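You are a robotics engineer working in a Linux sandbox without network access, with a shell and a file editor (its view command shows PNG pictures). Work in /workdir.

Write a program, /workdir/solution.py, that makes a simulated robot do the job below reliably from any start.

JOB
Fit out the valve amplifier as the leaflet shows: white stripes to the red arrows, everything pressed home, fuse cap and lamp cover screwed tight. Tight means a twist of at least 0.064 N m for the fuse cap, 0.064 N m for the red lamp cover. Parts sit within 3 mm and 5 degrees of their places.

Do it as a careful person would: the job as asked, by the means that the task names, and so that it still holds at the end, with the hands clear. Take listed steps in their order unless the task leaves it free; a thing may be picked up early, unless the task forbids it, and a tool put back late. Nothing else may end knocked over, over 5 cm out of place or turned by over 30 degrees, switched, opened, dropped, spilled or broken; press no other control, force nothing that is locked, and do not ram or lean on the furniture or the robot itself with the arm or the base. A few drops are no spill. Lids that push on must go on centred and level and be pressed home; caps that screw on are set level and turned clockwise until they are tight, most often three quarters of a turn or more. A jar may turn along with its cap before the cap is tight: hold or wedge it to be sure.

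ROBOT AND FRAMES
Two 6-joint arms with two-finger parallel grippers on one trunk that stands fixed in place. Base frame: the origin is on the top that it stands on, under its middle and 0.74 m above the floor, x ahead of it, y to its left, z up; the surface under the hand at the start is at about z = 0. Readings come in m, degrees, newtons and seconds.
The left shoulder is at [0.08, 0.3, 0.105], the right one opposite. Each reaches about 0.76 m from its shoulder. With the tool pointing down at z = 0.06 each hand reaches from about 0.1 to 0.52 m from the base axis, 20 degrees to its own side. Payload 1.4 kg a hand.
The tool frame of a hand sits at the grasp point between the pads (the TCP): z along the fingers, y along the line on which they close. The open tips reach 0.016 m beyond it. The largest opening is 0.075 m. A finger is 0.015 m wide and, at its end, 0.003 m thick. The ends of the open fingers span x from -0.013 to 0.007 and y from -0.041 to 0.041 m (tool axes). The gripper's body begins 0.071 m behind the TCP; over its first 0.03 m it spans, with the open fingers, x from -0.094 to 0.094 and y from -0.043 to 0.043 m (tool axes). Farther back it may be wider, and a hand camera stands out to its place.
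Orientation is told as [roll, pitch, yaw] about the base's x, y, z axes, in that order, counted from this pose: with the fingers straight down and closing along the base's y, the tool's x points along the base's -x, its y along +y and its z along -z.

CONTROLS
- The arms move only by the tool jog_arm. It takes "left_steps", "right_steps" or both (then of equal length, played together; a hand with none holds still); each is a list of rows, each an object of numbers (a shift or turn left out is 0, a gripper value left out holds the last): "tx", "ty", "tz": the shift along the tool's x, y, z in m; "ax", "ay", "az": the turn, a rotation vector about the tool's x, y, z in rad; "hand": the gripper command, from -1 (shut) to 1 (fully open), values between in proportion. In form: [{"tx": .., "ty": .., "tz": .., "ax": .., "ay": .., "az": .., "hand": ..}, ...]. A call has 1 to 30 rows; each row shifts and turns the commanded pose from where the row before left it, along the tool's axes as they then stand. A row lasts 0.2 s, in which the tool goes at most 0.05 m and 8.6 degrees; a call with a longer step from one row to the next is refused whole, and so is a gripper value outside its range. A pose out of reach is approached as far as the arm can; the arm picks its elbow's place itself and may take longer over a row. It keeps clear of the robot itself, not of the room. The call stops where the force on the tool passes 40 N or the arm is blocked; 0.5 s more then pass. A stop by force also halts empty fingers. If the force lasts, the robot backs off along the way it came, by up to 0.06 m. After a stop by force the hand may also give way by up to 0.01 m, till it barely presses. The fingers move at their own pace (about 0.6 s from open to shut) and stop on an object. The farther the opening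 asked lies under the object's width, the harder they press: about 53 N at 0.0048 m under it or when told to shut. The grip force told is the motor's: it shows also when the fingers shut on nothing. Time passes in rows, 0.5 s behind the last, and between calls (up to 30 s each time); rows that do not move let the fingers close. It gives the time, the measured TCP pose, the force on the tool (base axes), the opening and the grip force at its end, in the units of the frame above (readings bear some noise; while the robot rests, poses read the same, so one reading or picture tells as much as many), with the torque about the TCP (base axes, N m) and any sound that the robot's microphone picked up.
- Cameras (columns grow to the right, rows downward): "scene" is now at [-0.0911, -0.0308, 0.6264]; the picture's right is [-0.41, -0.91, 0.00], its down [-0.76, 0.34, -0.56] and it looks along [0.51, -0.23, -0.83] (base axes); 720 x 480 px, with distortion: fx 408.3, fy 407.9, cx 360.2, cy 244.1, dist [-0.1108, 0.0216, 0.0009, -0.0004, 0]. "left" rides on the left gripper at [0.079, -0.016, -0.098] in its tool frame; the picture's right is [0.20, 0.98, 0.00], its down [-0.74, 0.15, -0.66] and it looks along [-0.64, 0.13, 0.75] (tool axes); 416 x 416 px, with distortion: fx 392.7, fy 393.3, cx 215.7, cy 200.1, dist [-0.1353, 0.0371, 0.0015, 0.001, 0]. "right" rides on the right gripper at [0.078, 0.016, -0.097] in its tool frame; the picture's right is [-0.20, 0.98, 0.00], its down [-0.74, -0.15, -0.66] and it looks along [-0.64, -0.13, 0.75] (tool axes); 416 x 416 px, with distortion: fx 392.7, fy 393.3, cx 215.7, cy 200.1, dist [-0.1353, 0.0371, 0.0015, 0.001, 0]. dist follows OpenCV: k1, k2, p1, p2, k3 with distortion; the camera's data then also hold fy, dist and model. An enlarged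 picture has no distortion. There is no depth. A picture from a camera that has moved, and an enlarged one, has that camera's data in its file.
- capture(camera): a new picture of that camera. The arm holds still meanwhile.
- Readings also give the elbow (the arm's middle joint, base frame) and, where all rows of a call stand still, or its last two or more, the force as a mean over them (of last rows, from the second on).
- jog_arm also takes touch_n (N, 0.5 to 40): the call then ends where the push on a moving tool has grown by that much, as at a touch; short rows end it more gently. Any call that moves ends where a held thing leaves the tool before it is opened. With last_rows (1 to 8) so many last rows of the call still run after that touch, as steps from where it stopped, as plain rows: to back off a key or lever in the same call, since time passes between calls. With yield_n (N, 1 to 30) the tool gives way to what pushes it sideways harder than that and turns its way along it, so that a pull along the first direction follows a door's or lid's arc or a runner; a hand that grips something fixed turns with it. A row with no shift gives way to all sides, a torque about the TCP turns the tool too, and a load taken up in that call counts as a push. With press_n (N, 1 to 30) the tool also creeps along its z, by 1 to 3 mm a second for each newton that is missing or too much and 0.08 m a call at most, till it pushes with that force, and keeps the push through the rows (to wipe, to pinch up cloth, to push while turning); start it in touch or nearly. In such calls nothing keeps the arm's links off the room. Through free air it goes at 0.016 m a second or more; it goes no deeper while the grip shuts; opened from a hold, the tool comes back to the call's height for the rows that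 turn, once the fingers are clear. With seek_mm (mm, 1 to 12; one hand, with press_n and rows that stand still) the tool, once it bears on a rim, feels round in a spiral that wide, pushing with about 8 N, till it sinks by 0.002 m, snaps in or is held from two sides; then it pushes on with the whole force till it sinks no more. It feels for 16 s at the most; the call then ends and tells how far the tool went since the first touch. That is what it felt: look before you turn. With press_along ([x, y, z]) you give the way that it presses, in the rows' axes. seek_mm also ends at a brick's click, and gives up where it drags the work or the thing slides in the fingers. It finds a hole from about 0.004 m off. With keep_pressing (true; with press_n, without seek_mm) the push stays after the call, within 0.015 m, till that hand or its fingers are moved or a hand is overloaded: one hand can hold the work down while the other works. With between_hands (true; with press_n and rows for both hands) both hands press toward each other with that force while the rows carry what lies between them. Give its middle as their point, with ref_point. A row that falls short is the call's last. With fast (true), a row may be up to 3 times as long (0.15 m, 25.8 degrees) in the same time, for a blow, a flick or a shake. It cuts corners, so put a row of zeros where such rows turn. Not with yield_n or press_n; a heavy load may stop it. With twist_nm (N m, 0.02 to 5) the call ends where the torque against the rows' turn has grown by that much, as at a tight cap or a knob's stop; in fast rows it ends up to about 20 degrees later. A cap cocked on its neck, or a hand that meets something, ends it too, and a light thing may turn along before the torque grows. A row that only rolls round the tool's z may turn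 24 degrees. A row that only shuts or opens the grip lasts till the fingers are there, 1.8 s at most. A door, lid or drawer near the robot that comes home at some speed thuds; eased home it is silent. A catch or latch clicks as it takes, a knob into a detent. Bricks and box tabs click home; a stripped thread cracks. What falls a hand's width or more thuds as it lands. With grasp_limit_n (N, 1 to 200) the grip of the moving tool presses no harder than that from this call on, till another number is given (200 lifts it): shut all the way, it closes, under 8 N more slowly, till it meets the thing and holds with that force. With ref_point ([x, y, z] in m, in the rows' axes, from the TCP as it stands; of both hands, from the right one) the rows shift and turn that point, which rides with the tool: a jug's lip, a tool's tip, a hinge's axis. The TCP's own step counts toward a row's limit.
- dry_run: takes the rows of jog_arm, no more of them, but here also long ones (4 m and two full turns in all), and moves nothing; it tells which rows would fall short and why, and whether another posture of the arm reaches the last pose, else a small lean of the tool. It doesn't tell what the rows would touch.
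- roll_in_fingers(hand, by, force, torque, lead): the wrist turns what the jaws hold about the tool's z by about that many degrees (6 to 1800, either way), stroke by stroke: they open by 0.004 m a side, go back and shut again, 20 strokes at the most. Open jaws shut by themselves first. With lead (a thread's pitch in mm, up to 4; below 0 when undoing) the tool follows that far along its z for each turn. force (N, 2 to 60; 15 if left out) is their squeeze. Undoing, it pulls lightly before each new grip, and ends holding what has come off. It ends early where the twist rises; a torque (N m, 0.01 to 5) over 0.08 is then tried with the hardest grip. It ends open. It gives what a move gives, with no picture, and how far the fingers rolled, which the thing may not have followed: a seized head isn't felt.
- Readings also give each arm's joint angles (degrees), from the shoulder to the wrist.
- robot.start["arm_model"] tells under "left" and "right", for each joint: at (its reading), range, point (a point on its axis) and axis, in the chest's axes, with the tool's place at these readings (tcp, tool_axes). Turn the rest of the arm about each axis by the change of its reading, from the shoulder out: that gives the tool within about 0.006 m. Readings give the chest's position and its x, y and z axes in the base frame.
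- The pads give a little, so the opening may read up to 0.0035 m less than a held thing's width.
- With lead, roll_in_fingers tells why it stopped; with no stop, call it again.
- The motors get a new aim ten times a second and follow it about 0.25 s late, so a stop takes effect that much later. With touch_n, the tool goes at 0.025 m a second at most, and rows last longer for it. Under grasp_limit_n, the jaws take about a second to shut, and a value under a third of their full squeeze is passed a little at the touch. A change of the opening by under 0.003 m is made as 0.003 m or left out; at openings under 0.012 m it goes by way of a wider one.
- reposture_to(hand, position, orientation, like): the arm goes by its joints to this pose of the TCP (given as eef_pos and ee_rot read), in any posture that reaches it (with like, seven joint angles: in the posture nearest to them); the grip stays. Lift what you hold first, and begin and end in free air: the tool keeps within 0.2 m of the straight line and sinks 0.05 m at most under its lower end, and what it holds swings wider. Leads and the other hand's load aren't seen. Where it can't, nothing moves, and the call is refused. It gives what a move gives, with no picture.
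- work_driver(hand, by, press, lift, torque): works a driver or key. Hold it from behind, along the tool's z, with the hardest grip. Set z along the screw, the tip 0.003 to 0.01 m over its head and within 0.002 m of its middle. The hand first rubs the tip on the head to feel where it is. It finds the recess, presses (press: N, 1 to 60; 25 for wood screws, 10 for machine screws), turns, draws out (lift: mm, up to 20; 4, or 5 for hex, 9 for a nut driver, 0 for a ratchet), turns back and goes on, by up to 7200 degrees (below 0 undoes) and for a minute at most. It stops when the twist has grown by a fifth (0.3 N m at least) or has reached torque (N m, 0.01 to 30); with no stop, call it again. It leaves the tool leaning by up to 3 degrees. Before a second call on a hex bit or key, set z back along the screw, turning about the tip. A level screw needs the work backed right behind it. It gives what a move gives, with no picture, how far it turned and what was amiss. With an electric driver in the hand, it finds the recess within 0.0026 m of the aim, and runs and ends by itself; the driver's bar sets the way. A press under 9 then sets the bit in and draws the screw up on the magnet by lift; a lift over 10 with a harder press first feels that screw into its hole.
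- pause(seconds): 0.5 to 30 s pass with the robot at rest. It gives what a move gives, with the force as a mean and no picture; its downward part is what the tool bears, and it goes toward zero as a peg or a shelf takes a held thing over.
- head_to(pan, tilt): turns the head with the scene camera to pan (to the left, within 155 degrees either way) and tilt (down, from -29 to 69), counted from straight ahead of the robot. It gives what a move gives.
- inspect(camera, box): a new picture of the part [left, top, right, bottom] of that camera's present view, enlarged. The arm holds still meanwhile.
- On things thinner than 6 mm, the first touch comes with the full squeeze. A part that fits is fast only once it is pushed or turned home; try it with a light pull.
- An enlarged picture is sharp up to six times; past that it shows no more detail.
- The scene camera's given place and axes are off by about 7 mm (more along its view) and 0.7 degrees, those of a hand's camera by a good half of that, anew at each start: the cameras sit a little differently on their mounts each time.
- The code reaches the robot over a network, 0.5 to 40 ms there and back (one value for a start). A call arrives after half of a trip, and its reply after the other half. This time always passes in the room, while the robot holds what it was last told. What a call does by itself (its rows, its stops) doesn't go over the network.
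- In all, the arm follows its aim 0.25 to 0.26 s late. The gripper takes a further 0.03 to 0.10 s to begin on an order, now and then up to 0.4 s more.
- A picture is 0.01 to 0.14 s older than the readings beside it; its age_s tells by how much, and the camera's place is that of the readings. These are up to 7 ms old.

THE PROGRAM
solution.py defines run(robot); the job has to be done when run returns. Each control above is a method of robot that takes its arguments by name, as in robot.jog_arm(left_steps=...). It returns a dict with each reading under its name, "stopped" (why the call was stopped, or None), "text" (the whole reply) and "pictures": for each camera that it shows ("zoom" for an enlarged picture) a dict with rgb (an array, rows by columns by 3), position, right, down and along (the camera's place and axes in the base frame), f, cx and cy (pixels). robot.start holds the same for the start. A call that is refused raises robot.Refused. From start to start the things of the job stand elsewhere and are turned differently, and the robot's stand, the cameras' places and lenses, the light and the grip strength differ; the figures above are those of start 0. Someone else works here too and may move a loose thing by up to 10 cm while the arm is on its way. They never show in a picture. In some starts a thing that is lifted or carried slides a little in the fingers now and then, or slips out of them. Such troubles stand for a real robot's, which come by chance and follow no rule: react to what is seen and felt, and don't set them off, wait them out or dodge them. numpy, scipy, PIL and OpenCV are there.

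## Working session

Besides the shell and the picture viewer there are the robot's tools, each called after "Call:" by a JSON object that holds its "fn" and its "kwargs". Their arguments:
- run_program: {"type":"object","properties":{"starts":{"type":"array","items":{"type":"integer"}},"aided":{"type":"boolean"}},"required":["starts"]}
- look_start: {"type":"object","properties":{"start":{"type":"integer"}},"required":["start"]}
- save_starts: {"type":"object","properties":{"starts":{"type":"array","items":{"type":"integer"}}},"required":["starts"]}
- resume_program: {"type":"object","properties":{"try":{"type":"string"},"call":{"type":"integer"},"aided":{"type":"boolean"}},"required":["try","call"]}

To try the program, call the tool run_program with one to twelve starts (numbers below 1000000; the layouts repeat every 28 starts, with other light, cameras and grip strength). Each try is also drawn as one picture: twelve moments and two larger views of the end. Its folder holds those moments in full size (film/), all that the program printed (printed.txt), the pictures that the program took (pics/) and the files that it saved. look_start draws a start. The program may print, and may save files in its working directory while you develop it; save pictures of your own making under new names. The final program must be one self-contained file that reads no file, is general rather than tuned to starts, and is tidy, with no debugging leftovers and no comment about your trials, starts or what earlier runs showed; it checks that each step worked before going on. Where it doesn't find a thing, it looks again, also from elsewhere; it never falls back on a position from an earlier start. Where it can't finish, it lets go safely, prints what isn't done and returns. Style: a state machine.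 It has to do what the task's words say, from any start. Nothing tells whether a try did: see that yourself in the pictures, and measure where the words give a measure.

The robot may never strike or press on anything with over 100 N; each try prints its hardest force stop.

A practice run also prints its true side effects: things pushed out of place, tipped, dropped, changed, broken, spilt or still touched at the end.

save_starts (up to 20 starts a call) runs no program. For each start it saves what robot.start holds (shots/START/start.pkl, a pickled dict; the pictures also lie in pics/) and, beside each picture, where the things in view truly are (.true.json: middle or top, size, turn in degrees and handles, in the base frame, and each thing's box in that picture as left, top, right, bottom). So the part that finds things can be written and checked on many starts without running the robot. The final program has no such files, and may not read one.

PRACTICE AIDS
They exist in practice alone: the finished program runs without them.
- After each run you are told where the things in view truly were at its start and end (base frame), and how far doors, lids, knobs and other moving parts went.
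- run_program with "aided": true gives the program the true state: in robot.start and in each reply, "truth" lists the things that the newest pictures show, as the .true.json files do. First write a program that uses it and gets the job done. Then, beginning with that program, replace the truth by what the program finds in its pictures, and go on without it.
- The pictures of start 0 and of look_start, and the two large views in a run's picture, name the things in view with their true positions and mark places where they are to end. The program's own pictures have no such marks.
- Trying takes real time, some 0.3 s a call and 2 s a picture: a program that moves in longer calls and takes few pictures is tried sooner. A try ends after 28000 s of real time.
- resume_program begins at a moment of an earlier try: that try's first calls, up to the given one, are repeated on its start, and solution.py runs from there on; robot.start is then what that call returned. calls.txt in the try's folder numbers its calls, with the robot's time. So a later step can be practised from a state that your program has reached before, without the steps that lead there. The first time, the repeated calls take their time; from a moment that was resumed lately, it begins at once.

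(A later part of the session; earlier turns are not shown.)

```bash
cd /workdir; cat src/60_vision.py
```

```text
# ----------------------------------------------------------------------------
# Finding the parts in pictures
# ----------------------------------------------------------------------------

PALETTE = {
    "mat": [(40, 56, 79), (30, 43, 62), (58, 82, 116)],
    "dim": [(23, 31, 42), (14, 20, 28)],
    "wood": [(132, 112, 84), (85, 71, 52), (170, 146, 110)],
    "blue": [(37, 62, 115), (19, 35, 72), (55, 92, 170), (85, 118, 190)],
    "black": [(22, 22, 24), (10, 10, 11), (33, 34, 36), (30, 27, 23)],
    "brown": [(84, 54, 42), (52, 33, 25), (115, 76, 58)],
    "red": [(110, 36, 35), (62, 14, 14), (150, 55, 53), (92, 22, 22)],
    "cloth": [(114, 56, 54), (70, 33, 32)],
    "cream": [(125, 122, 112), (88, 86, 78), (185, 181, 168)],
    "metal": [(98, 100, 105), (150, 153, 160), (215, 218, 228)],
    "smoke": [(51, 56, 62), (62, 62, 64)],
    "brass": [(44, 43, 21), (95, 65, 20)],
}
BLENDS = {"grey": ("black", "smoke", "metal"), "inside": ("black", "smoke"), "dark": ("red", "black", "brown"),
          "pale": ("cream", "metal"), "steel": ("cream", "metal", "smoke"), "glass": ("dim", "wood"),
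          "ground": ("mat", "dim", "wood")}
COLOURS = ["wood", "blue", "black", "brown", "red", "cream", "metal", "brass", *BLENDS]
SHADE_STEPS = 32
VIEW_STEP, FACE_SAMPLES, EDGE_SAMPLES = 10 * DEG, 110, 130
LEAST_MATCH, DOUBTFUL = 0.2, 0.7
END_ON = np.cos(27 * DEG)
CORES = (0.35, 0.5, 0.8)


def colour_place(rgb):
    """Coordinates in which shading moves a colour little."""
    log = np.log(np.asarray(rgb, np.float32) + 8)
    return np.stack([log[..., 0] - log[..., 1], log[..., 2] - log[..., 1], 0.25 * log.mean(-1)], -1) / 0.06


@functools.cache
def colour_table():
    """For each colour of 64 steps a channel, how much it is of each named colour (0 to 255)."""
    places = colour_place(np.indices((64, 64, 64)).reshape(3, -1).T * 4 + 2)
    misses = np.array([np.min([np.sum((places - shade) ** 2, 1) for shade in colour_place(shades)], 0) for shades in PALETTE.values()])
    shares = np.exp((misses.min(0) - misses) / (2 + misses.min(0)))
    shares = dict(zip(PALETTE, shares / shares.sum(0)))
    return np.array([255 * sum(shares[name] for name in BLENDS.get(colour, [colour])) for colour in COLOURS]).astype(np.uint8)


def white_balance(picture, site, screens):
    """Gains that give the mat its own colour, or None where too little of it shows."""
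    pixels = np.stack(np.meshgrid(*[np.linspace(4, size - 5, 30) for size in picture.size]), -1).reshape(-1, 2)
    places = picture.on_level(pixels, 0.001)
    bare = (picture.rays(pixels)[:, 2] < 0) & on_mat(site, places) & ~screens.hide(picture.frame[:3, 3], places)
    colours = sample(cv2.blur(picture.rgb, (7, 7)), pixels[bare]).astype(float)
    blueness = colour_place(colours) @ (-1, 1, 0)
    colours = colours[(blueness > 5) & (blueness < 14)]
    return np.divide(PALETTE["mat"][0], np.median(colours, axis=0)) if len(colours) > 60 else None


class Sight:
    """A picture sorted by colour, with the known things that stand in its way."""

    def __init__(self, picture, gains, screens):
        self.picture, self.screens = picture, screens
        balanced = cv2.GaussianBlur(picture.rgb * np.float32(gains), (0, 0), 0.7)
        steps = np.minimum(balanced, 255).astype(np.int32) >> 2
        self.shares = colour_table()[:, steps @ (4096, 64, 1)].reshape(-1, picture.size[0])
        self.shades = np.minimum(SHADE_STEPS * balanced, 65535).astype(np.uint16)

    @property
    def eye(self):
        return self.picture.frame[:3, 3]

    def rgb(self, pixels):
        return sample(self.shades, pixels) / np.float32(SHADE_STEPS)

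    def layer(self, colour):
        height = self.picture.size[1]
        return self.shares[COLOURS.index(colour) * height:][:height]

    def share(self, pixels, colours):
        """How much the pixels are of these colours, which are given by their numbers."""
        inside = np.clip(pixels, 0, self.picture.size - 1)
        inside[..., 1] += colours * self.picture.size[1]
        return sample(self.shares, inside) / np.float32(255)

    def sees(self, points):
        return self.picture.holds(self.picture.project(points), 2) & ~self.screens.hide(self.eye, points)

    def edge_scores(self, points, outward, colours, width):
        """How clearly a colour ends at these points."""
        step = outward * max(width, 1.3 * self.picture.scale_at(points.reshape(-1, 3)[0]))
        inner, outer = self.picture.project(points - step), self.picture.project(points + step)
        contrast = np.linalg.norm(np.sqrt(self.rgb(inner)) - np.sqrt(self.rgb(outer)), axis=-1)
        inner_share = self.share(inner, colours)
        return 0.5 * (inner_share - self.share(outer, colours)) + 0.5 * np.tanh(contrast / 2.5) * (0.4 + 0.6 * inner_share)


@functools.cache
def part_view(kind, step):
    """Samples of a part as seen from its +x side, at so many steps from its axis.

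    Each row holds a point, the outward way there and the colour's number; first come samples of faces, then of edges.
    """
    cell = kind.length / 200
    rings = []
    for (z0, r0, _), (z1, r1, colour) in zip(kind.look, kind.look[1:]):
        if colour is None and z1 < z0:
            continue
        count = 2 + int(np.hypot(z1 - z0, r1 - r0) * MM / cell * 1.5)
        rings += [(z * MM, r * MM, COLOURS.index(colour) if colour else -1) for z, r in np.linspace((z0, r0), (z1, r1), count)]
    z, radius, colours = np.float32(rings).T[..., None]
    around = np.linspace(0, 2 * np.pi, int(10 * kind.radius / cell), dtype=np.float32)
    table = np.stack(np.broadcast_arrays(radius * np.cos(around), radius * np.sin(around), z, colours), -1).reshape(-1, 4)
    axes = np.float32(axis_turn(1, step * VIEW_STEP))
    seen = table[:, :3] @ axes
    order = np.argsort(seen[:, 2] - (table[:, 3] == COLOURS.index("glass")), kind="stable")
    cells = np.round((seen[order, :2] - seen[:, :2].min(0)) / cell).astype(int) + 6
    index = np.full(cells.max(0) + 7, -1)
    index[cells[:, 0], cells[:, 1]] = order
    labels = np.where(index < 0, -2, table[index, 3])
    faces, edges = [], []
    for colour in np.unique(labels[labels >= 0]):
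        patch = cv2.medianBlur((labels == colour).astype(np.uint8), 3)
        rim = (patch > cv2.erode(patch, np.ones((3, 3)))) & (labels == colour)
        rim &= cv2.dilate((labels == -1).astype(np.uint8), np.ones((5, 5))) == 0
        slope = unit(-np.stack(np.gradient(cv2.GaussianBlur(patch.astype(np.float32), (0, 0), 2)), -1)) @ axes.T[:2]
        faces.append(np.insert(table[index[labels == colour]], [3, 3, 3], 0, axis=1))
        edges.append(np.column_stack([table[index[rim], :3] + 0.4 * cell * slope[rim], slope[rim], table[index[rim], 3]]))
    chance, faces, edges = np.random.default_rng(step), np.concatenate(faces), np.concatenate(edges)
    return np.concatenate([chance.choice(rows, count, replace=len(rows) < count)
                           for rows, count in ((faces, FACE_SAMPLES), (edges if len(edges) else faces, EDGE_SAMPLES))])


def agreement(sight, kind, feet, axes, width, alike=True):
    """How well poses of a part agree with a picture, and how much of each shows; poses that are alike share one view."""
    toward = unit(sight.eye - feet - axes * kind.length / 2)
    side = unit(np.cross(axes, toward))
    steps = np.round(np.arccos(np.clip(np.sum(toward * axes, -1), -1, 1)) / VIEW_STEP).astype(int)
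    view = np.array([part_view(kind, step) for step in (steps[:1] if alike else steps)])
    turns = np.stack([np.cross(side, axes), side, axes], -2)
    points, colours = feet[:, None] + view[..., :3] @ turns, view[..., 6]
    faces, edges = np.s_[:, :FACE_SAMPLES], np.s_[:, FACE_SAMPLES:]
    shows = sight.sees(points[:len(view)])
    face_scores = (1.5 * sight.share(sight.picture.project(points[faces]), colours[faces]) - 0.5) * shows[faces]
    edge_scores = sight.edge_scores(points[edges], view[edges][..., 3:6] @ turns, colours[edges], width) * shows[edges]
    return 0.4 * face_scores.mean(1) + 0.6 * edge_scores.mean(1), 0.4 * shows[faces].mean(1) + 0.6 * shows[edges].mean(1)


def climb(score, spread, rounds=7, count=70):
    """The offsets that score best, by drawing ever closer round the best so far; the score is also told how close."""
    chance, best, scatter = np.random.default_rng(0), np.zeros(len(spread)), np.diag(spread)
    for turn in range(rounds):
        draws = chance.normal(size=(count // 2, len(best))) @ scatter
        draws = best + np.concatenate([0 * draws[:1], draws, -draws])
        leaders = draws[np.argsort(-score(draws, 0.6 ** turn))[:count // 8]]
        best = leaders.mean(0)
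        scatter = np.linalg.cholesky(0.6 * np.atleast_2d(np.cov(leaders.T)) + np.diag(np.square(spread)) * (0.45 * 0.6 ** turn) ** 2).T
    return best


def fit_part(sights, kind, poses, spread, reach, rounds=7):
    """The best foot and axis among those that a function makes of offsets."""
    def score(offsets, closeness):
        feet, axes = poses(offsets)
        stray = 0.002 * np.sum((offsets / spread) ** 2, 1)
        return sum(agreement(sight, kind, feet, axes, reach * closeness)[0] for sight in sights) - stray

    feet, axes = poses(climb(score, spread, rounds)[None])
    return feet[0], axes[0]


def fit_resting(sights, bench, kind, foot, axis, reach):
    """Fits a part that stands, leans or lies about there."""
    middle, leans = foot + axis * kind.length / 2, abs(axis[2]) < 0.99
    if abs(axis[2]) > 0.8:
        def poses(offsets):
            shifts = np.pad(offsets, ((0, 0), (0, 1)))
            return foot + shifts * (not leans), unit(axis + shifts * leans * 2 / kind.length)
        return fit_part(sights, kind, poses, [reach, reach], reach / 2)

    def poses(offsets):
        return bench.laid(kind, middle + offsets * (1, 1, 0), heading(axis) + offsets[:, 2])
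    return fit_part(sights, kind, poses, [reach, reach, 2.5 * reach / kind.length], reach / 2)


def bare_share(sight, bench, part):
    """The share of a part's outline beyond which the ground shows, of that where it should; the deck has no colour to tell by."""
    pixels = sight.picture.project(part.corners())
    if pixels.min() < -2000:
        return 0.0
    outline = pixels[ConvexHull(pixels).vertices]
    lengths = np.cumsum(np.linalg.norm(outline - np.roll(outline, 1, 0), axis=1))
    outline = np.column_stack([np.interp(np.arange(40) / 40 * lengths[-1], lengths, row, period=lengths[-1]) for row in outline.T])
    outline += unit(outline - pixels.mean(0)) * 0.004 / sight.picture.scale_at(part.middle)
    places = bench.ground(sight, outline)
    shares = np.maximum(sight.share(outline, COLOURS.index("ground")), places[:, 2] > DECK_Z)[sight.sees(places) & bench.is_open(places)]
    return (shares.sum() + 2) / (len(shares) + 6)


def quality_of(sight, bench, part):
    """How surely a picture shows this part: it has to match, to be mostly in view and to stand out from the ground."""
    score, shown = agreement(sight, part.kind, part.frame[None, :3, 3], part.frame[None, :3, 2], 0.0008)
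    return float(score[0] / max(shown[0], 0.8) * np.clip((bare_share(sight, bench, part) - 0.2) / 0.55, 0, 1))


def spots(sight, bench, kind):
    """Pixels round which a picture has the kind's mark colour in front of open ground, outside of the known parts."""
    picture, layer = sight.picture, sight.layer(kind.mark[0]).astype(np.float32)
    for outline in (picture.project(part.corners()) for part in bench.parts if part.sure):
        if outline.min() > -2000:
            cv2.fillConvexPoly(layer, cv2.convexHull(np.round(outline).astype(np.int32)), 0)
    level = picture.on_level(picture.size / 2, kind.radius)[0]
    size = max(3, int(0.8 * min(kind.radius, 0.011) / min(picture.scale_at(level), 0.002)) | 1)
    patches = cv2.GaussianBlur(layer, (0, 0), size / 2.5) + cv2.GaussianBlur(layer, (0, 0), size) / 2
    rows, columns = np.nonzero((patches == cv2.dilate(patches, np.ones((2 * size + 1, 2 * size + 1)))) & (patches > 140))
    pixels = np.column_stack([columns, rows]).astype(float)
    pixels = pixels[picture.holds(pixels, 1.5 * size)]
    if not len(pixels):
        return pixels
    places = bench.ground(sight, pixels)
    ring = circle(16) @ picture.frame[:3, :3].T
    around = picture.project(places[:, None] + ring * (kind.radius + min(kind.length / 2, 0.018)))
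    bare = (sight.share(around, COLOURS.index("ground")).mean(1) > 0.15) | (places[:, 2] > DECK_Z) & (kind is not FUSE)
    inside = on_mat(bench.site, picture.on_level(pixels, kind.radius))
    return pixels[(picture.rays(pixels)[:, 2] < 0) & inside & sight.sees(places) & bare]


def likelihood(kind, feet, axes):
    """A penalty for ways of resting that a part would hardly come to."""
    upright, lying = axes[..., 2] > 0.8, abs(axes[..., 2]) <= 0.8
    if kind.stripe:
        usual = lying | upright & (feet[..., 2] > 0.004)
    else:
        usual = upright if kind in STANDERS else lying
    return np.where(usual, -0.04 * (upright & (axes[..., 2] < 0.99)), -0.12)


def explain(sight, bench, kind, pixel, solids):
    """The poses of a part that best explain a spot of its mark colour, best first."""
    mark, level = kind.mark[1] * MM, circle(24)
    tops = np.array([DECK_Z] if bench.ground(sight, pixel[None])[0, 2] > DECK_Z else [0.0, TRAY_TOP, RACK_TOP])
    places = np.concatenate([sight.picture.on_level(pixel, kind.radius + top) for top in tops])
    misfits = abs(bench.level_at(places) - tops)
    places = places[misfits == misfits.min()]
    slides = (-0.026, -0.013, 0, 0.013, 0.026) if kind in (SHIELD, CAPACITOR) else (0,)
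    middles = np.concatenate([place + level * (kind.length / 2 - mark + slide) for place in places for slide in slides])
    feet, axes = bench.laid(kind, middles, np.resize(heading(level), len(middles)))
    for upright in (True, False) if kind in (SHIELD, KNOB, CAPACITOR, CAP) else (True,):
        for height in (mark - kind.length / 4, mark, mark + kind.length / 4):
            ground = bench.stood(kind, sight.picture.on_level(pixel, tops[0] + height)[0])[0][2]
            foot, axis = bench.stood(kind, sight.picture.on_level(pixel, ground + height)[0], upright)
            feet, axes = np.vstack([feet, foot]), np.vstack([axes, axis])
    if kind.stripe and bench.level_at(foot) == RACK_TOP:
        hole = bench.hole_near(sight.picture.on_level(pixel, RACK_FOOT + mark)[0])
        feet, axes = np.vstack([feet, np.tile(hole, (len(level), 1))]), np.vstack([axes, unit(UP + 0.3 * level)])
    scores, shown = agreement(sight, kind, feet, axes, 0.25 * kind.radius, alike=False)
    cores = feet[:, None] + axes[:, None] * np.array(CORES)[:, None] * kind.length
    scores += likelihood(kind, feet, axes)
    scores[(gaps(solids, cores, 0.4 * kind.radius, floor=False) < 0) | (shown < 0.4)] = -1
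    fits = []
    while len(fits) < 3 and scores.max() > max([0.2] + [0.6 * part.quality for part in fits]):
        best = np.argmax(scores)
        foot, axis = fit_resting([sight], bench, kind, feet[best], axes[best], 0.3 * kind.radius + 0.001)
        fits.append(Part(kind, resting_frame(foot, axis)))
        fits[-1].quality = quality_of(sight, bench, fits[-1]) + likelihood(kind, foot, axis)
        scores[axes @ axes[best] > 0.8] = -1
    fits.sort(key=lambda part: -part.quality)
    return [part for part in fits if part.quality > max(LEAST_MATCH, 0.8 * fits[0].quality)]


def overlap(first, second):
    cores = first.point(np.array([0.2, 0.5, 0.8]) * first.kind.length)
    return gaps(second.solids(), cores, 0.5 * first.kind.radius, floor=False) < 0


def find_parts(sights, bench, kinds):
    """Parts of these kinds that show and do not overlap, best first."""
    solids, found = bench.fixtures() + [solid for part in bench.parts if part.sure for solid in part.solids()], []
    for kind in kinds:
        seeds = [(sight, pixel) for sight in sights for pixel in spots(sight, bench, kind)]
        for sight, pixel in sorted(seeds, key=lambda seed: np.max(abs(seed[1] / seed[0].picture.size - 0.5))):
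            sure = [solid for part in found if part.quality > part.kind.least + 0.05 for solid in part.solids()]
            ray = np.linspace(*bench.ground(sight, pixel[None]), *sight.picture.on_level(pixel, 0.1), 30)
            for part in explain(sight, bench, kind, pixel, solids) if gaps(sure, ray, 0.002, floor=False) > 0 else ():
                part.quality = min(refit(sight, bench, part, 0.1 * kind.radius + 0.0012), 2.2 * part.quality)
                part.quality *= gaps(solids, part.point(np.array(CORES) * kind.length), 0.2 * kind.radius, floor=False) > 0
                if part.quality > DOUBTFUL * kind.least:
                    found.append(part)
                if part.sure:
                    break
    kept = []
    for part in sorted(found, key=lambda part: -part.quality / part.kind.least * part.kind.length ** 0.3):
        if not any(overlap(part, other) or overlap(other, part) for other in kept):
            kept.append(part)
    return kept


def study(sight, part):
    """Learns what a picture tells of a valve's stripe or of a shield's closed end."""
    if part.kind.stripe:
        find_stripe(sight, part)
    if part.kind is SHIELD and not part.oriented:
        find_closed_end(sight, part)


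def find_stripe(sight, part):
    """Turns a valve's frame to its stripe, or to where that can still be; returns whether it shows."""
    ring, step = circle(len(STRIPE_ANGLES)) @ part.frame[:3, :3].T, STRIPE_ANGLES[1]
    points = part.point(np.linspace(*part.kind.stripe, 9) * MM)[:, None] + 0.0143 * ring
    shows = sight.sees(points)
    if part.kind is CAPACITOR:
        shows &= ~Screens([part.solids()[1].corners()]).hide(sight.eye, points)
    facing = np.where(shows.sum(0) >= 4, ring @ unit(sight.eye - points.mean((0, 1))), 0.0)
    white = sight.rgb(sight.picture.project(points)).min(-1)
    ridges = np.ma.median(np.ma.array(white - np.maximum(np.roll(white, 4, 1), np.roll(white, -4, 1)), mask=~shows), 0).filled(0)
    ridges = np.where(facing > 0.25, ridges, 0.0)
    best = np.argmax(ridges)
    found = ridges[best] > 30
    if found:
        offsets = np.arange(-4, 5)
        weights = np.maximum(ridges.take(best + offsets, mode="wrap") - ridges[best] / 3, 0)
        turn, part.stripe_seen = best + offsets @ weights / weights.sum(), True
        part.no_stripe[:] = False
    else:
        bare = facing > 0.45
        part.no_stripe = bare if np.all(part.no_stripe | bare) else part.no_stripe | bare
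        turn = 0
        if part.no_stripe[0]:
            apart = abs(wrap(STRIPE_ANGLES[:, None] - STRIPE_ANGLES[part.no_stripe])).min(1)
            turn, part.stripe_seen = np.argmax(apart), False
            part.no_stripe = np.roll(part.no_stripe, -turn)
    part.frame = part.frame @ spun(turn * step)
    return found


def find_closed_end(sight, part):
    """Puts a shield the right way round if its nearer end shows: the closed one has a small hole."""
    facing = unit(sight.eye - part.middle) @ part.frame[:3, 2]
    face = part.frame @ pose(place=(0, 0, SHIELD.length * (facing > 0)))
    if abs(facing) < 0.35 or not sight.sees(apply(face, 0.011 * circle(8) + 0.001 * np.sign(facing) * UP)).all():
        return
    centres = level_grid((-0.008, 0.008), (-0.008, 0.008), 0.0, 0.0007).reshape(-1, 1, 3)
    rings = [np.sqrt(sight.rgb(sight.picture.project(apply(face, centres + radius * circle(20))))) for radius in (0.0038, 0.0061, 0.0087, 0.011)]
    inner, rim, outer = np.linalg.norm(np.diff(rings, axis=0), axis=-1)
    hole = np.percentile(rim - np.maximum(inner, outer), 35, axis=1).max()
    if not 0.2 < hole < 0.5:
        if (hole > 0.3) != (facing > 0):
            part.move_to(part.point(SHIELD.length), -part.frame[:3, 2])
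        part.oriented = True


def rack_holes(sight, rack, reach=0.024):
    """The holes of the rack that show within a reach of where they are expected, and their pixels."""
    picture, step = sight.picture, 0.0008
    grid = level_grid((-0.14, 0.14), (-0.08, 0.08), RACK_TOP, step)
    red = sight.rgb(picture.project(apply(rack, grid)))[..., 0] + 1
    wood = cv2.morphologyEx(red, cv2.MORPH_CLOSE, cv2.getStructuringElement(cv2.MORPH_ELLIPSE, (37, 37)))
    drawing = pattern(0.0145, step, 1, [(0, 0, 0.0105, 0)])
    match = cv2.matchTemplate(np.pad(np.clip(red / wood, 0.65, 0.9), len(drawing) // 2, mode="edge"), drawing, cv2.TM_CCOEFF_NORMED)
    holes, pixels = [], []
    for hole in np.insert(RACK_HOLES, 2, RACK_TOP, axis=1):
        score, cell = peak_of(np.where(np.linalg.norm(grid - hole, axis=-1) < reach + 0.003, match, -1)) or (0, np.zeros(2))
        centre = grid[0, 0] + np.append(cell, 0) * step
        rim = picture.project(apply(rack, centre + 0.011 * circle(12)))
        if score > 0.9 and np.linalg.norm(centre - hole) < reach and picture.holds(rim, 0).all():
            holes.append(hole)
            pixels.append(picture.project(apply(rack, centre)))
    return np.reshape(holes, (-1, 3)), np.reshape(pixels, (-1, 2))


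def find_fuse(sights, bench):
    """The fuse where it stands in one of the tray's stands, or None."""
    found = []
    for foot, sight in itertools.product(apply(bench.tray, np.insert(FUSE_STANDS, 2, TRAY_TOP, axis=1)), sights):
        if sight.sees(foot + 0.025 * UP):
            fuse = Part(FUSE, pose(place=foot))
            fuse.quality = refit(sight, bench, fuse)
            found.append(fuse)
    return max((fuse for fuse in found if fuse.quality > DOUBTFUL * FUSE.least), key=lambda fuse: fuse.quality, default=None)


def fit_outline(sights, frame, corners_for, colour):
    """Shifts and turns a flat-standing thing until its outline, which depends on the eye, meets the pictures."""
    shares = np.linspace(0.06, 0.94, 24)[:, None, None]

    def score(offsets, closeness):
        frames = frame @ pose(axis_turn(2, offsets[:, 2]), offsets * (1, 1, 0))
        total = 0
        for sight in sights:
            starts, ends, outward = corners_for(apply(inverse(frame), sight.eye))
            points = apply(frames, (starts + shares * (ends - starts)).reshape(-1, 3))
            shows = sight.sees(points[0])
            if shows.any():
                ways = np.tile(outward, (len(shares), 1))[shows] @ frame[:3, :3].T
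                total = total + sight.edge_scores(points[:, shows], ways, COLOURS.index(colour), 0.02 * closeness).sum(1)
        return total - 0.01 * np.sum(offsets ** 2, 1)

    return frame @ flat_pose(*climb(score, [0.018, 0.018, 3 * DEG], 9))


def board_outline(half, top):
    def corners_for(eye):
        outward = np.array([(1, 0, 0), (0, 1, 0), (-1, 0, 0), (0, -1, 0)])
        middles, sideways = outward * (*half, 0), np.cross(UP, outward) * (*half, 0)
        middles[:, 2] = np.where(np.sum((eye - middles) * outward, 1) > 0, 0, top)
        return middles - sideways, middles + sideways, outward
    return corners_for


def leaflet_outline(eye):
    rise = axis_turn(1, LEAFLET_LEAN)[:, 2]
    left, right = np.array([0, LEAFLET_HALF, 0]), np.array([0, -LEAFLET_HALF, 0])
    top = rise * LEAFLET_HEIGHT
    return (np.array([left, right, left, left + top]), np.array([left + top, right + top, right, right + top]),
            np.array([(0, 1, 0), (0, -1, 0), -rise, rise]))
```

```bash
cd /workdir; cat src/80_eyes.py
```

```text
# ----------------------------------------------------------------------------
# Moving the arms about, and looking
# ----------------------------------------------------------------------------

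class Arms:
    """Moves one arm at a time among all that is known, with the other one parked."""

    def __init__(self, rig, bench):
        self.rig, self.bench = rig, bench
        self.side, self.held, self.grip = "right", None, None
        self.unexplored = [box(bench.site, (-0.2, -0.6, -0.1), (0.5, 0.6, 0.11))]

    def router(self, side, opening):
        on_tool, other = hand_spheres(side, opening), other_side(side)
        if self.held and side == self.side:
            spheres = self.held.spheres()
            on_tool = np.vstack([on_tool, np.column_stack([apply(self.grip, spheres[:, :3]), spheres[:, 3]])])
        return Router(side, self.bench.obstacles([self.held]) + self.unexplored + idle_arm(other, self.rig.joints(other)), on_tool)

    def move(self, side, goal, opening=None, tries=3):
        router = self.router(side, min(self.rig.width(side), opening or FULL_OPENING))
        rows = router.rows(router.route(self.rig.joints(side), goal))
        self.rig.calibration.local[side] = 0.0
        try:
            self.rig.jog(side, rows, opening, fast=True)
        except Astray:
            if tries == 1:
                raise
            self.get_clear(side)
            self.move(side, goal, opening, tries - 1)
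        self.rig.relax(side)

    def get_clear(self, side):
        """Takes a hand that the robot has held back a little way off from the robot's own body."""
        rig, ways = self.rig, unit(circle(12) + np.array([0.2, 0.8, 2.0])[:, None, None] * UP).reshape(-1, 3)
        joints = joints_for(side, shifted(rig.tool(side), 0.03 * ways))
        joints = joints[joint_margin(joints) > 0]
        if len(joints) and own_arm_gaps(side, rig.joints(side))[0] < 0.02:
            solid, wrist, own = self.router(side, rig.width(side)).all_gaps(joints)
            best = np.argmax(np.minimum(own, 0.04) + 3 * np.minimum(np.minimum(solid, wrist), 0.008))
            with contextlib.suppress(Astray):
                rig.jog(side, np.linspace(rig.joints(side), joints[best], 4)[1:])
            rig.relax(side)

    def park(self, side):
        if sweep(self.rig.joints(side), PARK) > 1:
            self.move(side, PARK)

    def park_both(self):
        for side in (self.side, other_side(self.side)):
            self.park(side)

    def can_reach(self, goal):
        try:
            self.router(self.side, self.rig.width(self.side)).route(self.rig.joints(self.side), goal)
        except Trouble:
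            return False
        return True

    def travel(self, side, goal, opening=None):
        self.park(other_side(side))
        self.side = side
        self.move(side, goal, opening)
        self.rig.adrift.add(side)
        self.rig.relax(side)

    def follow(self):
        """Brings the held part's pose up to date; returns the tool's."""
        tool = self.rig.tool(self.side)
        self.held.frame = tool @ self.grip
        return tool

    def views(self, side, point, distances):
        """Postures in which the hand's camera looks at a point from clear air, and its poses there."""
        swing, slope, roll, distance = (grid.ravel() for grid in np.meshgrid(
            heading(circle(18)), np.array([5, 20, 35, 48]) * DEG, heading(circle(18)), distances))
        turns = axis_turn(2, swing) @ axis_turn(1, slope) @ axis_turn(2, roll) @ TOOL_DOWN
        cameras = pose(turns, point + distance[:, None] * (0.12 * turns[..., 1] - turns[..., 2]))
        joints = joints_for(side, cameras @ inverse(self.rig.calibration.mount(side)))
        good = np.flatnonzero(joint_margin(joints) > 6 * DEG)
        router = self.router(side, self.rig.width(side)) if self.held else empty_hand(side, FULL_OPENING, self.bench.obstacles() + self.unexplored)
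        good = good[router.gaps(joints[good]) > 0.025]
        return joints[good], cameras[good]


class Eyes:
    """Keeps the bench and the calibration up to date from pictures."""

    def __init__(self, rig, bench, arms):
        self.rig, self.bench, self.arms = rig, bench, arms
        self.gains = {camera: np.ones(3) for camera in rig.lenses}
        self.unseen = np.zeros((0, 3))

    def screens(self, camera, without=(), fixtures=None):
        rig, solids = self.rig, list(self.bench.fixtures() if fixtures is None else fixtures)
        solids += [solid for part in self.bench.parts if part.sure and part not in without for solid in part.solids()]
        solids += [solid for side in SIDES for solid in arm_solids(side, rig.joints(side))[:1 if side == camera else None]]
        fingers = [corners for side in SIDES for corners in finger_corners(rig.tool(side), rig.width(side))]
        return Screens([solid.corners() for solid in solids] + fingers)

    def sight(self, picture, without=(), fixtures=None):
        screens = self.screens(picture.camera, without, fixtures)
        gains = white_balance(picture, self.bench.site, screens)
        if gains is not None:
            self.gains[picture.camera] = gains
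        return Sight(picture, self.gains[picture.camera], screens)

    def register(self, picture, reach):
        """Takes in the marks of the chassis that a picture shows; returns how many."""
        return self.rig.calibration.take_in(picture, self.screens(picture.camera), reach)

    # Calibrating

    def look_at_chassis(self):
        self.rig.turn_head(self.bench.chassis[:3, 3])
        return self.rig.look_closely("scene", apply(self.bench.chassis, [(x, y, DECK_Z) for x in (-0.09, 0.09) for y in (-0.17, 0.17)]))

    def check_chassis(self):
        """Sees whether the chassis has been pushed."""
        if self.rig.calibration.seek_chassis(self.look_at_chassis(), self.screens("scene")):
            self.bench.push_chassis(self.rig.calibration.chassis)

    def calibrate(self):
        rig, bench = self.rig, self.bench
        if not self.register(self.look_at_chassis(), 0.025):
            raise Trouble("the chassis does not show clearly")
        for side in SIDES:
            bench.move_chassis(rig.calibration.chassis)
            self.calibrate_arm(side)
        rig.calibration.fix_chassis()
        bench.move_chassis(rig.calibration.chassis)

    def calibrate_arm(self, side):
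        """Looks at the chassis in postures that differ as much as they can."""
        rig, used, pictures, good = self.rig, [], [], 0
        for y in (0.1, -0.1, 0.05, -0.05, 0.0, 0.1, -0.1, 0.05, -0.05):
            joints, cameras = self.arms.views(side, apply(self.bench.chassis, (0, y + 0.03 * SIDES[side], DECK_Z)), (0.22, 0.28, 0.36))
            if len(joints) and good < 5:
                novelty = np.min([np.minimum(abs(joints - before)[:, 3:], 50 * DEG).sum(1) for before in used], 0) if used else 0
                best = np.argmin(8 * cameras[:, 2, 3] + 4 * cameras[:, 2, 2] + sweep(joints, rig.joints(side)) / 10 - novelty / (30 * DEG))
                used.append(joints[best])
                self.arms.travel(side, joints[best], FULL_OPENING)
                pictures.append(rig.look(side))
                good += self.register(pictures[-1], 0.025) > 0
        self.arms.park(side)
        rig.calibration.take_in_fingertips(pictures + [rig.look(side)], rig.width(side))
        if good < 2:
            raise Trouble(f"the {side} hand's camera does not find the chassis")

    # Finding parts

    def survey(self):
        """Goes over the whole mat with the head's camera."""
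        rig, bench, wide, tiles = self.rig, self.bench, [], []
        for y in (-0.39, -0.165, 0.51, 0.285, 0.06):
            wide.append(rig.turn_head(apply(bench.site, (0, y, 0))))
            for x in (-0.23, 0, 0.24):
                tile = rig.look_closely("scene", apply(bench.site, [(x + u, y + v, 0.02) for u in (-0.12, 0.12) for v in (-0.113, 0.113)]), 0.05)
                if tile:
                    self.register(tile, 0.012)
                    tiles.append(tile)
        rig.calibration.head_moved()
        for picture in wide + tiles:
            rig.calibration.locate(picture)
        sights = [self.sight(picture, fixtures=bench.fixtures()[:-4]) for picture in wide + tiles]
        bench.rack = fit_outline(sights, bench.rack, board_outline(RACK_HALF, RACK_TOP), "wood")
        bench.tray = fit_outline(sights, bench.tray, board_outline(TRAY_HALF, TRAY_TOP), "wood")
        bench.leaflet = fit_outline(sights, bench.leaflet, leaflet_outline, "pale")
        sights, screens = sights[len(wide):], self.screens("scene")
        for sight in sights:
            sight.screens = screens
        self.find_rack(max(sights, key=lambda sight: len(rack_holes(sight, bench.rack)[0])), 0.02)
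        self.arms.unexplored, self.unseen = [], bench.ground_cells()
        self.take_stock(sights)

    def take_stock(self, sights):
        """Adds the missing parts that show to the bench, in the place of doubtful ones, and strikes off the ground that was seen."""
        bench = self.bench
        bench.parts = [part for part in bench.parts if part.sure or not any(sight.sees(part.middle) for sight in sights)]
        fuse = find_fuse(sights, bench) if bench.missing(FUSE) else None
        bench.parts += [fuse] if fuse else []
        kinds = KINDS
        while kinds:
            found = [part for part in find_parts(sights, bench, list(filter(bench.missing, kinds)))
                     if not any(overlap(part, other) or overlap(other, part) for other in bench.parts)]
            bench.parts += found
            kinds = [kind for kind in KINDS if any(part.kind is kind and part.sure for part in found)]
        ranked = sorted((part for part in bench.parts if not part.suspect), key=lambda part: -part.quality - part.handled)
        spare = [part for kind in KINDS for part in [part for part in ranked if part.kind is kind][kind.count:]]
        bench.parts = [part for part in bench.parts if part not in spare]
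        for sight in sights:
            pixels = sight.picture.project(self.unseen)
            bare = (sight.share(pixels, COLOURS.index("ground")) > 0.6) | (sight.picture.camera != "scene")
            self.unseen = self.unseen[~(bare & sight.picture.holds(pixels, 25) & sight.sees(self.unseen))]

    def review(self, picture, chosen=None):
        """Measures the loose parts that a hand's picture shows whole, gives up those that are gone, and takes in new ones."""
        sight = self.sight(picture)
        for part in self.bench.loose():
            sight.screens = self.screens(picture.camera, [part])
            whole = sight.sees(part.corners() + 0.002 * UP).mean() > 0.8 and picture.scale_at(part.middle) < 0.0009
            if part is chosen or whole and not part.examined and not part.in_rack:
                met = (seek_near if part is chosen else refit)(sight, self.bench, part)
                part.quality = max(met, part.quality)
                if met < DOUBTFUL * part.kind.least:
                    self.give_up(part)
        if chosen in self.bench.parts:
            self.bench.parts = [part for part in self.bench.parts if part is chosen or part.handled or not overlap(chosen, part)]
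        sight.screens = self.screens(picture.camera)
        self.take_stock([sight])

    def give_up(self, part):
        """Strikes a part off the bench and marks the ground round it to be searched."""
        self.bench.parts.remove(part)
        self.bench.has_lost |= part.handled and beside(self.bench.deck, DECK_HALF, part.middle) < 0.03
        cells = self.bench.ground_cells()
        far = np.linalg.norm((self.unseen - part.middle)[:, :2], axis=1) >= 0.13
        self.unseen = np.vstack([self.unseen[far], cells[np.linalg.norm((cells - part.middle)[:, :2], axis=1) < 0.13]])

    def search(self):
        """Looks with a hand's camera at the likeliest ground not yet seen; returns whether there was any."""
        rig, bench = self.rig, self.bench
        sure = [solid for part in bench.parts if part.sure for solid in part.solids()]
        while len(self.unseen):
            weights = bench.chance_of_parts(self.unseen) * (gaps(sure, self.unseen[:, None], 0.006, floor=False) > 0)
            for part in bench.parts:
                weights += (not part.sure) * 5 * (np.linalg.norm(self.unseen - part.middle, axis=1) < 0.025)
            apart = np.linalg.norm(self.unseen[:, None] - self.unseen, axis=-1)
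            centre = np.argmax((apart < 0.07) @ weights)
            if weights[apart[centre] < 0.07].sum() < 2:
                break
            target, near, choices = self.unseen[centre], apart[centre] < 0.16, []
            screens = Screens([solid.corners() for solid in bench.fixtures() + sure])
            for side in SIDES:
                joints, cameras = self.arms.views(side, target, (0.24, 0.32))
                effort = sweep(joints, rig.joints(side)) / 60 + 0.1 * (side != self.arms.side)
                for index in np.argsort(effort + cameras[:, 2, 2])[:120:2]:
                    pixels = rig.lenses[side].project(self.unseen[near], cameras[index])
                    shows = rig.lenses[side].holds(pixels, 30) & (pixels[:, 1] < 280) & ~screens.hide(cameras[index, :3, 3], self.unseen[near])
                    choices.append((weights[near] @ shows * np.exp(-effort[index]), side, joints[index]))
            gain, side, joints = max(choices, key=lambda choice: choice[0], default=(0, None, None))
            if gain > 1:
                self.arms.travel(side, joints, FULL_OPENING)
                picture = rig.look(side)
                self.register(picture, 0.008)
                self.review(picture)
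                self.unseen = self.unseen[np.linalg.norm(self.unseen - target, axis=1) > 0.02]
                return True
            self.unseen = self.unseen[apart[centre] > 0.04]
        return False

    # Looking at the rack

    def find_rack(self, sight, doubt):
        """Measures the rack, which may be off by so much; returns whether enough of its holes show."""
        holes, pixels = rack_holes(sight, self.bench.rack)
        rack = self.rig.calibration.take_in_rack(sight.picture, self.bench.rack, holes, pixels, doubt) if len(holes) > 1 else None
        if rack is not None:
            self.bench.move_rack(rack)
        return rack is not None

    def look_at_rack(self, posture):
        """Measures the rack from above, past the held part, with the arm near to the posture in which it is to work there."""
        rig, arms, side = self.rig, self.arms, self.arms.side
        holes = apply(self.bench.rack, np.insert(RACK_HOLES, 2, RACK_TOP + 0.002, axis=1))
        joints, cameras = arms.views(side, holes.mean(0), (0.24, 0.3))
        mount = rig.calibration.mount(side)
        points = apply(mount @ inverse(cameras), (holes[:, None] + 0.014 * circle(4)).reshape(-1, 3))
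        hand = Screens(finger_corners(pose(), rig.width(side)) + [Part(arms.held.kind, arms.grip).corners()])
        lens, screens = rig.lenses[side], Screens([solid.corners() for solid in self.bench.obstacles([arms.held])])
        shows = lens.holds(lens.project(points, mount), 4) & ~hand.hide(mount[:3, 3], points)
        shows = shows.reshape(len(joints), -1, 4).all(-1)
        costs = abs(joints - posture) @ (3, 1, 1, 1, 2, 1) / (30 * DEG)
        near = np.argsort(costs - shows.sum(1))[:30]
        counts = [np.sum(shows[index] & ~screens.hide(cameras[index, :3, 3], holes)) for index in near]
        for index in near[np.argsort(costs[near] - 5 * np.sqrt(counts))][:9:4]:
            if arms.can_reach(joints[index]):
                arms.travel(side, joints[index])
                arms.follow()
                if self.find_rack(self.sight(self.look_with_hand()), 0.008):
                    return

    # Looking at one part

    def look_with_hand(self):
        picture = self.rig.look(self.arms.side)
        self.register(picture, 0.008)
        return picture

    def look_at(self, part):
        """A sight of a part through the hand's camera, enlarged if the part is small."""
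        sight = self.sight(self.look_with_hand(), [part])
        picture = self.rig.look_closely(self.arms.side, part.corners(), 0.018) if part.kind.length < 0.05 else None
        return self.sight(picture, [part]) if picture else sight

    def view(self, part):
        """Brings a hand's camera to a clear view of a part's side, and of its end if that tells which way round it is."""
        rig, choices = self.rig, []
        screens, slant = Screens([solid.corners() for solid in self.bench.obstacles([part])]), 0.6 if part.kind is SHIELD else 0.0
        for side, distances in itertools.product(SIDES, ((0.2, 0.26), (0.33, 0.4))):
            joints, cameras = self.arms.views(side, part.middle, distances)
            facing = unit(cameras[:, :3, 3] - part.middle) @ part.frame[:3, 2]
            costs = sweep(joints, rig.joints(side)) / 15 + (side != self.arms.side) + 4 * np.maximum(abs(abs(facing) - slant), 0.3 - slant / 3)
            for index in np.argsort(costs)[:40]:
                upper_arm = Screens([idle_arm(side, joints[index])[0].corners()])
                hidden = np.any([some.hide(cameras[index, :3, 3], part.corners() + 0.002 * UP) for some in (screens, upper_arm)], 0).mean()
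                choices.append((costs[index] + 10 * hidden + 15 * distances[0], side, joints[index]))
        if choices:
            _, side, joints = sorted(choices, key=lambda choice: choice[0])[min(7 * part.setbacks, len(choices) - 1)]
            self.arms.travel(side, joints, FULL_OPENING)

    def examine(self, part):
        self.view(part)
        self.review(self.look_with_hand(), part)
        if part not in self.bench.parts:
            raise Trouble(f"no {part.kind.name} shows where it was expected")
        part.examined = True

    def check(self, part):
        """Measures a part once more from just short of the hold on it."""
        bench, sight = self.bench, self.look_at(part)
        if part.in_rack:
            self.find_rack(sight, 0.005)
        met = seek_near(sight, bench, part, 0.002)
        if met < DOUBTFUL * part.kind.least and not part.seat and sight.sees(part.corners() + 0.002 * UP).mean() > 0.45:
            part.examined = False
            raise Trouble(f"the {part.kind.name} does not show from above the hold")
        foot, axis = bench.rested(part)
        if met > part.kind.least and not part.seat:
            part.frame = self.rig.calibration.take_in_level(sight.picture, part.middle, foot[2] + axis[2] * part.kind.length / 2) @ part.frame

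    def look_in_hand(self, target=None, level=None):
        """Measures how the part sits between the fingers, with its foot on the level if that is known.

        Returns the sight, which also takes in the target.
        """
        arms, rig, part = self.arms, self.rig, self.arms.held
        arms.follow()
        picture = self.look_with_hand()
        tool = arms.follow()
        if part.kind.length < 0.05:
            picture = rig.look_closely(arms.side, np.vstack([part.corners()] + ([] if target is None else [target])), 0.008) or picture
        sight = self.sight(picture, [part])
        if fit_held(sight, part, tool) < 0.5 * part.kind.least:
            raise Mistaken(f"what the fingers hold does not look like the {part.kind.name}")
        if level is not None:
            ray = part.frame[:3, 3] - sight.eye
            part.frame = shifted(part.frame, ray * np.clip((level - part.frame[2, 3]) / ray[2], -0.015, 0.015))
        if part.kind.stripe:
            find_stripe(sight, part)
        arms.grip = inverse(tool) @ part.frame
        sight.screens = self.screens(arms.side, fixtures=[])
        return sight

    def find_holder(self, sight, kind, place):
        """Where the foot of a holder on the deck shows."""
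        moves = 0.0018 * np.eye(6)[:2]
        frame, met = fit_edges(sight, kind, pose(place=place), place, moves)
        if met < kind.least:
            wider, better = fit_near(sight, kind, pose(place=place), place, moves, np.vstack([1.5 * circle(6), 3 * circle(12)])[:, :2])
            frame, met = (wider, better) if better > max(met + 0.15, kind.least + 0.05) else (frame, met)
        return frame[:3, 3] if met > DOUBTFUL * kind.least else place

    def find_seated(self, part):
        """A part in its seat as the hand's camera shows it from close by, or None where no such part shows."""
        sight = self.look_at(part)
        moves, starts = np.diag([0.001, 0.001, 0.0015, 1.5 * DEG, 1.5 * DEG, 0]), np.vstack([2 * circle(4), -1.5 * UP, 2.5 * UP])
        frame, met = fit_near(sight, part.kind, part.frame, part.frame[:3, 3], moves, starts @ np.eye(3, 6))
        if part.kind.length < 0.05 and met < part.kind.least:
            tipped, better = fit_tipped(sight, part.kind, part.frame)
            frame, met = (tipped, better) if better > max(met + 0.15, part.kind.least) else (frame, met)
        seen = Part(part.kind, frame)
        if part.kind.stripe:
            find_stripe(sight, seen)
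        return seen if met > 0.85 * part.kind.least else None
```

```bash
cd /workdir/runs; for s in 112 115 116 117 121 123 125 127 133 134 135 136; do echo "== $s: $(tail -1 047_start$s/calls.txt | cut -c1-60)"; grep -v "^$" 047_start$s/printed.txt | cut -c1-120 | sort | uniq -c | sort -rn | head -12; done
```

```text
== 112: 1566 1996.7 s jog_arm
      1 set_down: the right arm has stopped: stopped in row 1 (right hand): the held thing left the tool; the commanded pose is 
      1 grasp: the hand is held up on its way
      1 grasp: the fingers did not close on the blue capacitor
      1 carry: the right arm has stopped: stopped in row 5 (right hand): the held thing left the tool; the commanded pose is now
== 115: 1643 2081.1 s jog_arm
      1 look_again: the fuse cap does not show in its seat
      1 approach: no tall valve shows where it was expected
== 116: 1442 1771.2 s jog_arm
      1 approach: no free route
== 117: 1481 1813.6 s jog_arm
      1 approach: no free route
== 121: 1593 1953.4 s jog_arm
      1 grasp: what the fingers hold does not look like the blue capacitor
      1 grasp: the hand is held up on its way
      1 approach: no valve shield shows where it was expected
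== 123: 1763 2209.9 s jog_arm
      3 approach: the cream knob does not show from above the hold
      2 approach: no cream knob shows where it was expected
      1 grasp: a pose is out of the left arm's reach
      1 carry: the right arm has stopped: stopped in row 11 (right hand): the held thing left the tool; the commanded pose is no
== 125: 1677 2099.1 s jog_arm
      2 set_down: the rectifier valve does not go in
      1 grasp: the left arm has stopped: stopped in row 3 (left hand): the held thing left the tool; the commanded pose is now t
== 127: 1424 1718.9 s jog_arm
      2 approach: the tall valve does not show from above the hold
      1 set_down: a pose is out of the right arm's reach
      1 carry: the right arm has stopped: stopped in row 1 (right hand): the held thing left the tool; the commanded pose is now
== 133: 1581 1924.4 s jog_arm
      1 set_down: a pose is out of the right arm's reach
== 134: 1741 2157.1 s jog_arm
      2 set_down: the tall valve does not go in
      1 grasp: the right arm has stopped: stopped in row 3 (right hand): the held thing left the tool; the commanded pose is now
      1 carry: there is no place for the tall valve as it was held
      1 carry: the left arm has stopped: stopped in row 5 (left hand): the held thing left the tool; the commanded pose is now t
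      1 approach: the cream knob does not show from above the hold
      1 approach: no tall valve shows where it was expected
      1 approach: no cream knob shows where it was expected
== 135: 1396 1726.6 s jog_arm
== 136: 1348 1649.8 s jog_arm
      1 approach: the valve shield does not show from above the hold
      1 approach: no valve shield shows where it was expected
```

```bash
cd /workdir/runs; grep -n "TROUBLE" 047_start123/log.txt | cut -c1-170; grep -n -B14 -A6 "knob does not show from above" 047_start123/log.txt | cut -c1-220 | head -90
```

```text
27: 141 TROUBLE in approach : no cream knob shows where it was expected
49: 212 TROUBLE in grasp : a pose is out of the left arm's reach
874:1848 TROUBLE in approach : the cream knob does not show from above the hold
880:1857 TROUBLE in approach : no cream knob shows where it was expected
913:1969 TROUBLE in approach : the cream knob does not show from above the hold
919:1985 TROUBLE in approach : the cream knob does not show from above the hold
980:2163 TROUBLE in carry : the right arm has stopped: stopped in row 11 (right hand): the held thing left the tool; the commanded pose is now the measured one
860-1810    push 18.0 foot [-67.6  44.6  56.8] F [ 0.5  0.1 14.8]
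861-1812    ! jog_arm heard: snap
862-1812    push 23.0 foot [-69.2  44.1  53. ] F [ 0.9  0.5 18.2]
863-1815 insert cpu 0.4 
864-1815    CONFIRM #197 cream knob q 0.84 d [0.4 0.1 0.1] tilt 0.4  
865-1815 confirm cpu 0.3 
866-1815 choose cpu 0.0 
867-1819 check_chassis cpu 0.1 
868-1827    rack scene n 8 True el 56 d [ 2.7 -1.5] 0.3 cam moved [0.5 0.1 0.6] [ 0. -0. -0.]
869-1827 survey cpu 4.0 [] unseen 771
870-1827 search cpu 0.0 [] unseen 771
871-1827 choose cpu 4.5 === cream knob at [ -35.6 -221.4    8.6] stands 1 may_seat 1 cost 9.6 right
872-1839    check #198 q 0.47 moved [-2.3  0.6  0. ] stripe 0 or 1 
873-1848    check #199 q 0.37 moved [0. 0. 0.] stripe 0 or 1 
874:1848 TROUBLE in approach : the cream knob does not show from above the hold
875-1848 recover cpu 0.0 
876-1848 search cpu 0.0 [] unseen 730
877-1848 choose cpu 4.7 === cream knob at [ -37.8 -220.8    8.6] stands 1 may_seat 1 cost 9.8 right
878-1857    check #200 q 0.36 moved [0. 0. 0.] stripe 0 or 1 
879-1857    GIVE UP cream knob [ -37.8 -220.8    8.6]
880-1857 TROUBLE in approach : no cream knob shows where it was expected
--
899-1929 search cpu 0.2 ['cream knob'] unseen 112
900-1935    resync off [0.6 2.2 5.1] moved [0.7 0.1 0.2] 0.7s
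901-1935 search cpu 0.6 ['cream knob'] unseen 99
902-1935 search cpu 0.0 ['cream knob'] unseen 99
903-1935 choose cpu 0.0 
904-1939 check_chassis cpu 0.1 
905-1939 choose cpu 0.0 
906-1940 check_chassis cpu 0.1 
907-1948    rack scene n 8 True el 56 d [ 2.6 -1.5] 0.3 cam moved [0.4 0.1 0.6] [ 0. -0. -0.]
908-1948 survey cpu 3.7 [] unseen 781
909-1948 search cpu 0.0 [] unseen 781
910-1948 choose cpu 4.3 === cream knob at [ -35.6 -221.5    8.5] stands 1 may_seat 1 cost 9.6 right
911-1959    check #201 q 0.48 moved [-2.7  0.6  0.2] stripe 0 or 1 
912-1969    check #202 q 0.32 moved [0. 0. 0.] stripe 0 or 1 
913:1969 TROUBLE in approach : the cream knob does not show from above the hold
914-1969 recover cpu 0.0 
915-1969 search cpu 0.0 [] unseen 742
916-1969 choose cpu 4.3 === cream knob at [ -38.2 -220.9    8.7] stands 1 may_seat 1 cost 9.8 right
917-1976    check #203 q 0.47 moved [0.7 1.5 1.3] stripe 0 or 1 
918-1985    check #204 q 0.24 moved [0. 0. 0.] stripe 0 or 1 
919:1985 TROUBLE in approach : the cream knob does not show from above the hold
920-1985 recover cpu 0.0 
921-1990 search cpu 0.2 ['cream knob'] unseen 662
922-1993 search cpu 0.2 ['cream knob'] unseen 595
923-1997 search cpu 0.3 ['cream knob'] unseen 548
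924-2001    resync off [-0.4  0.4  6.1] moved [0.1 0.6 0.1] 0.8s
925-2001 search cpu 0.2 ['cream knob'] unseen 494
```

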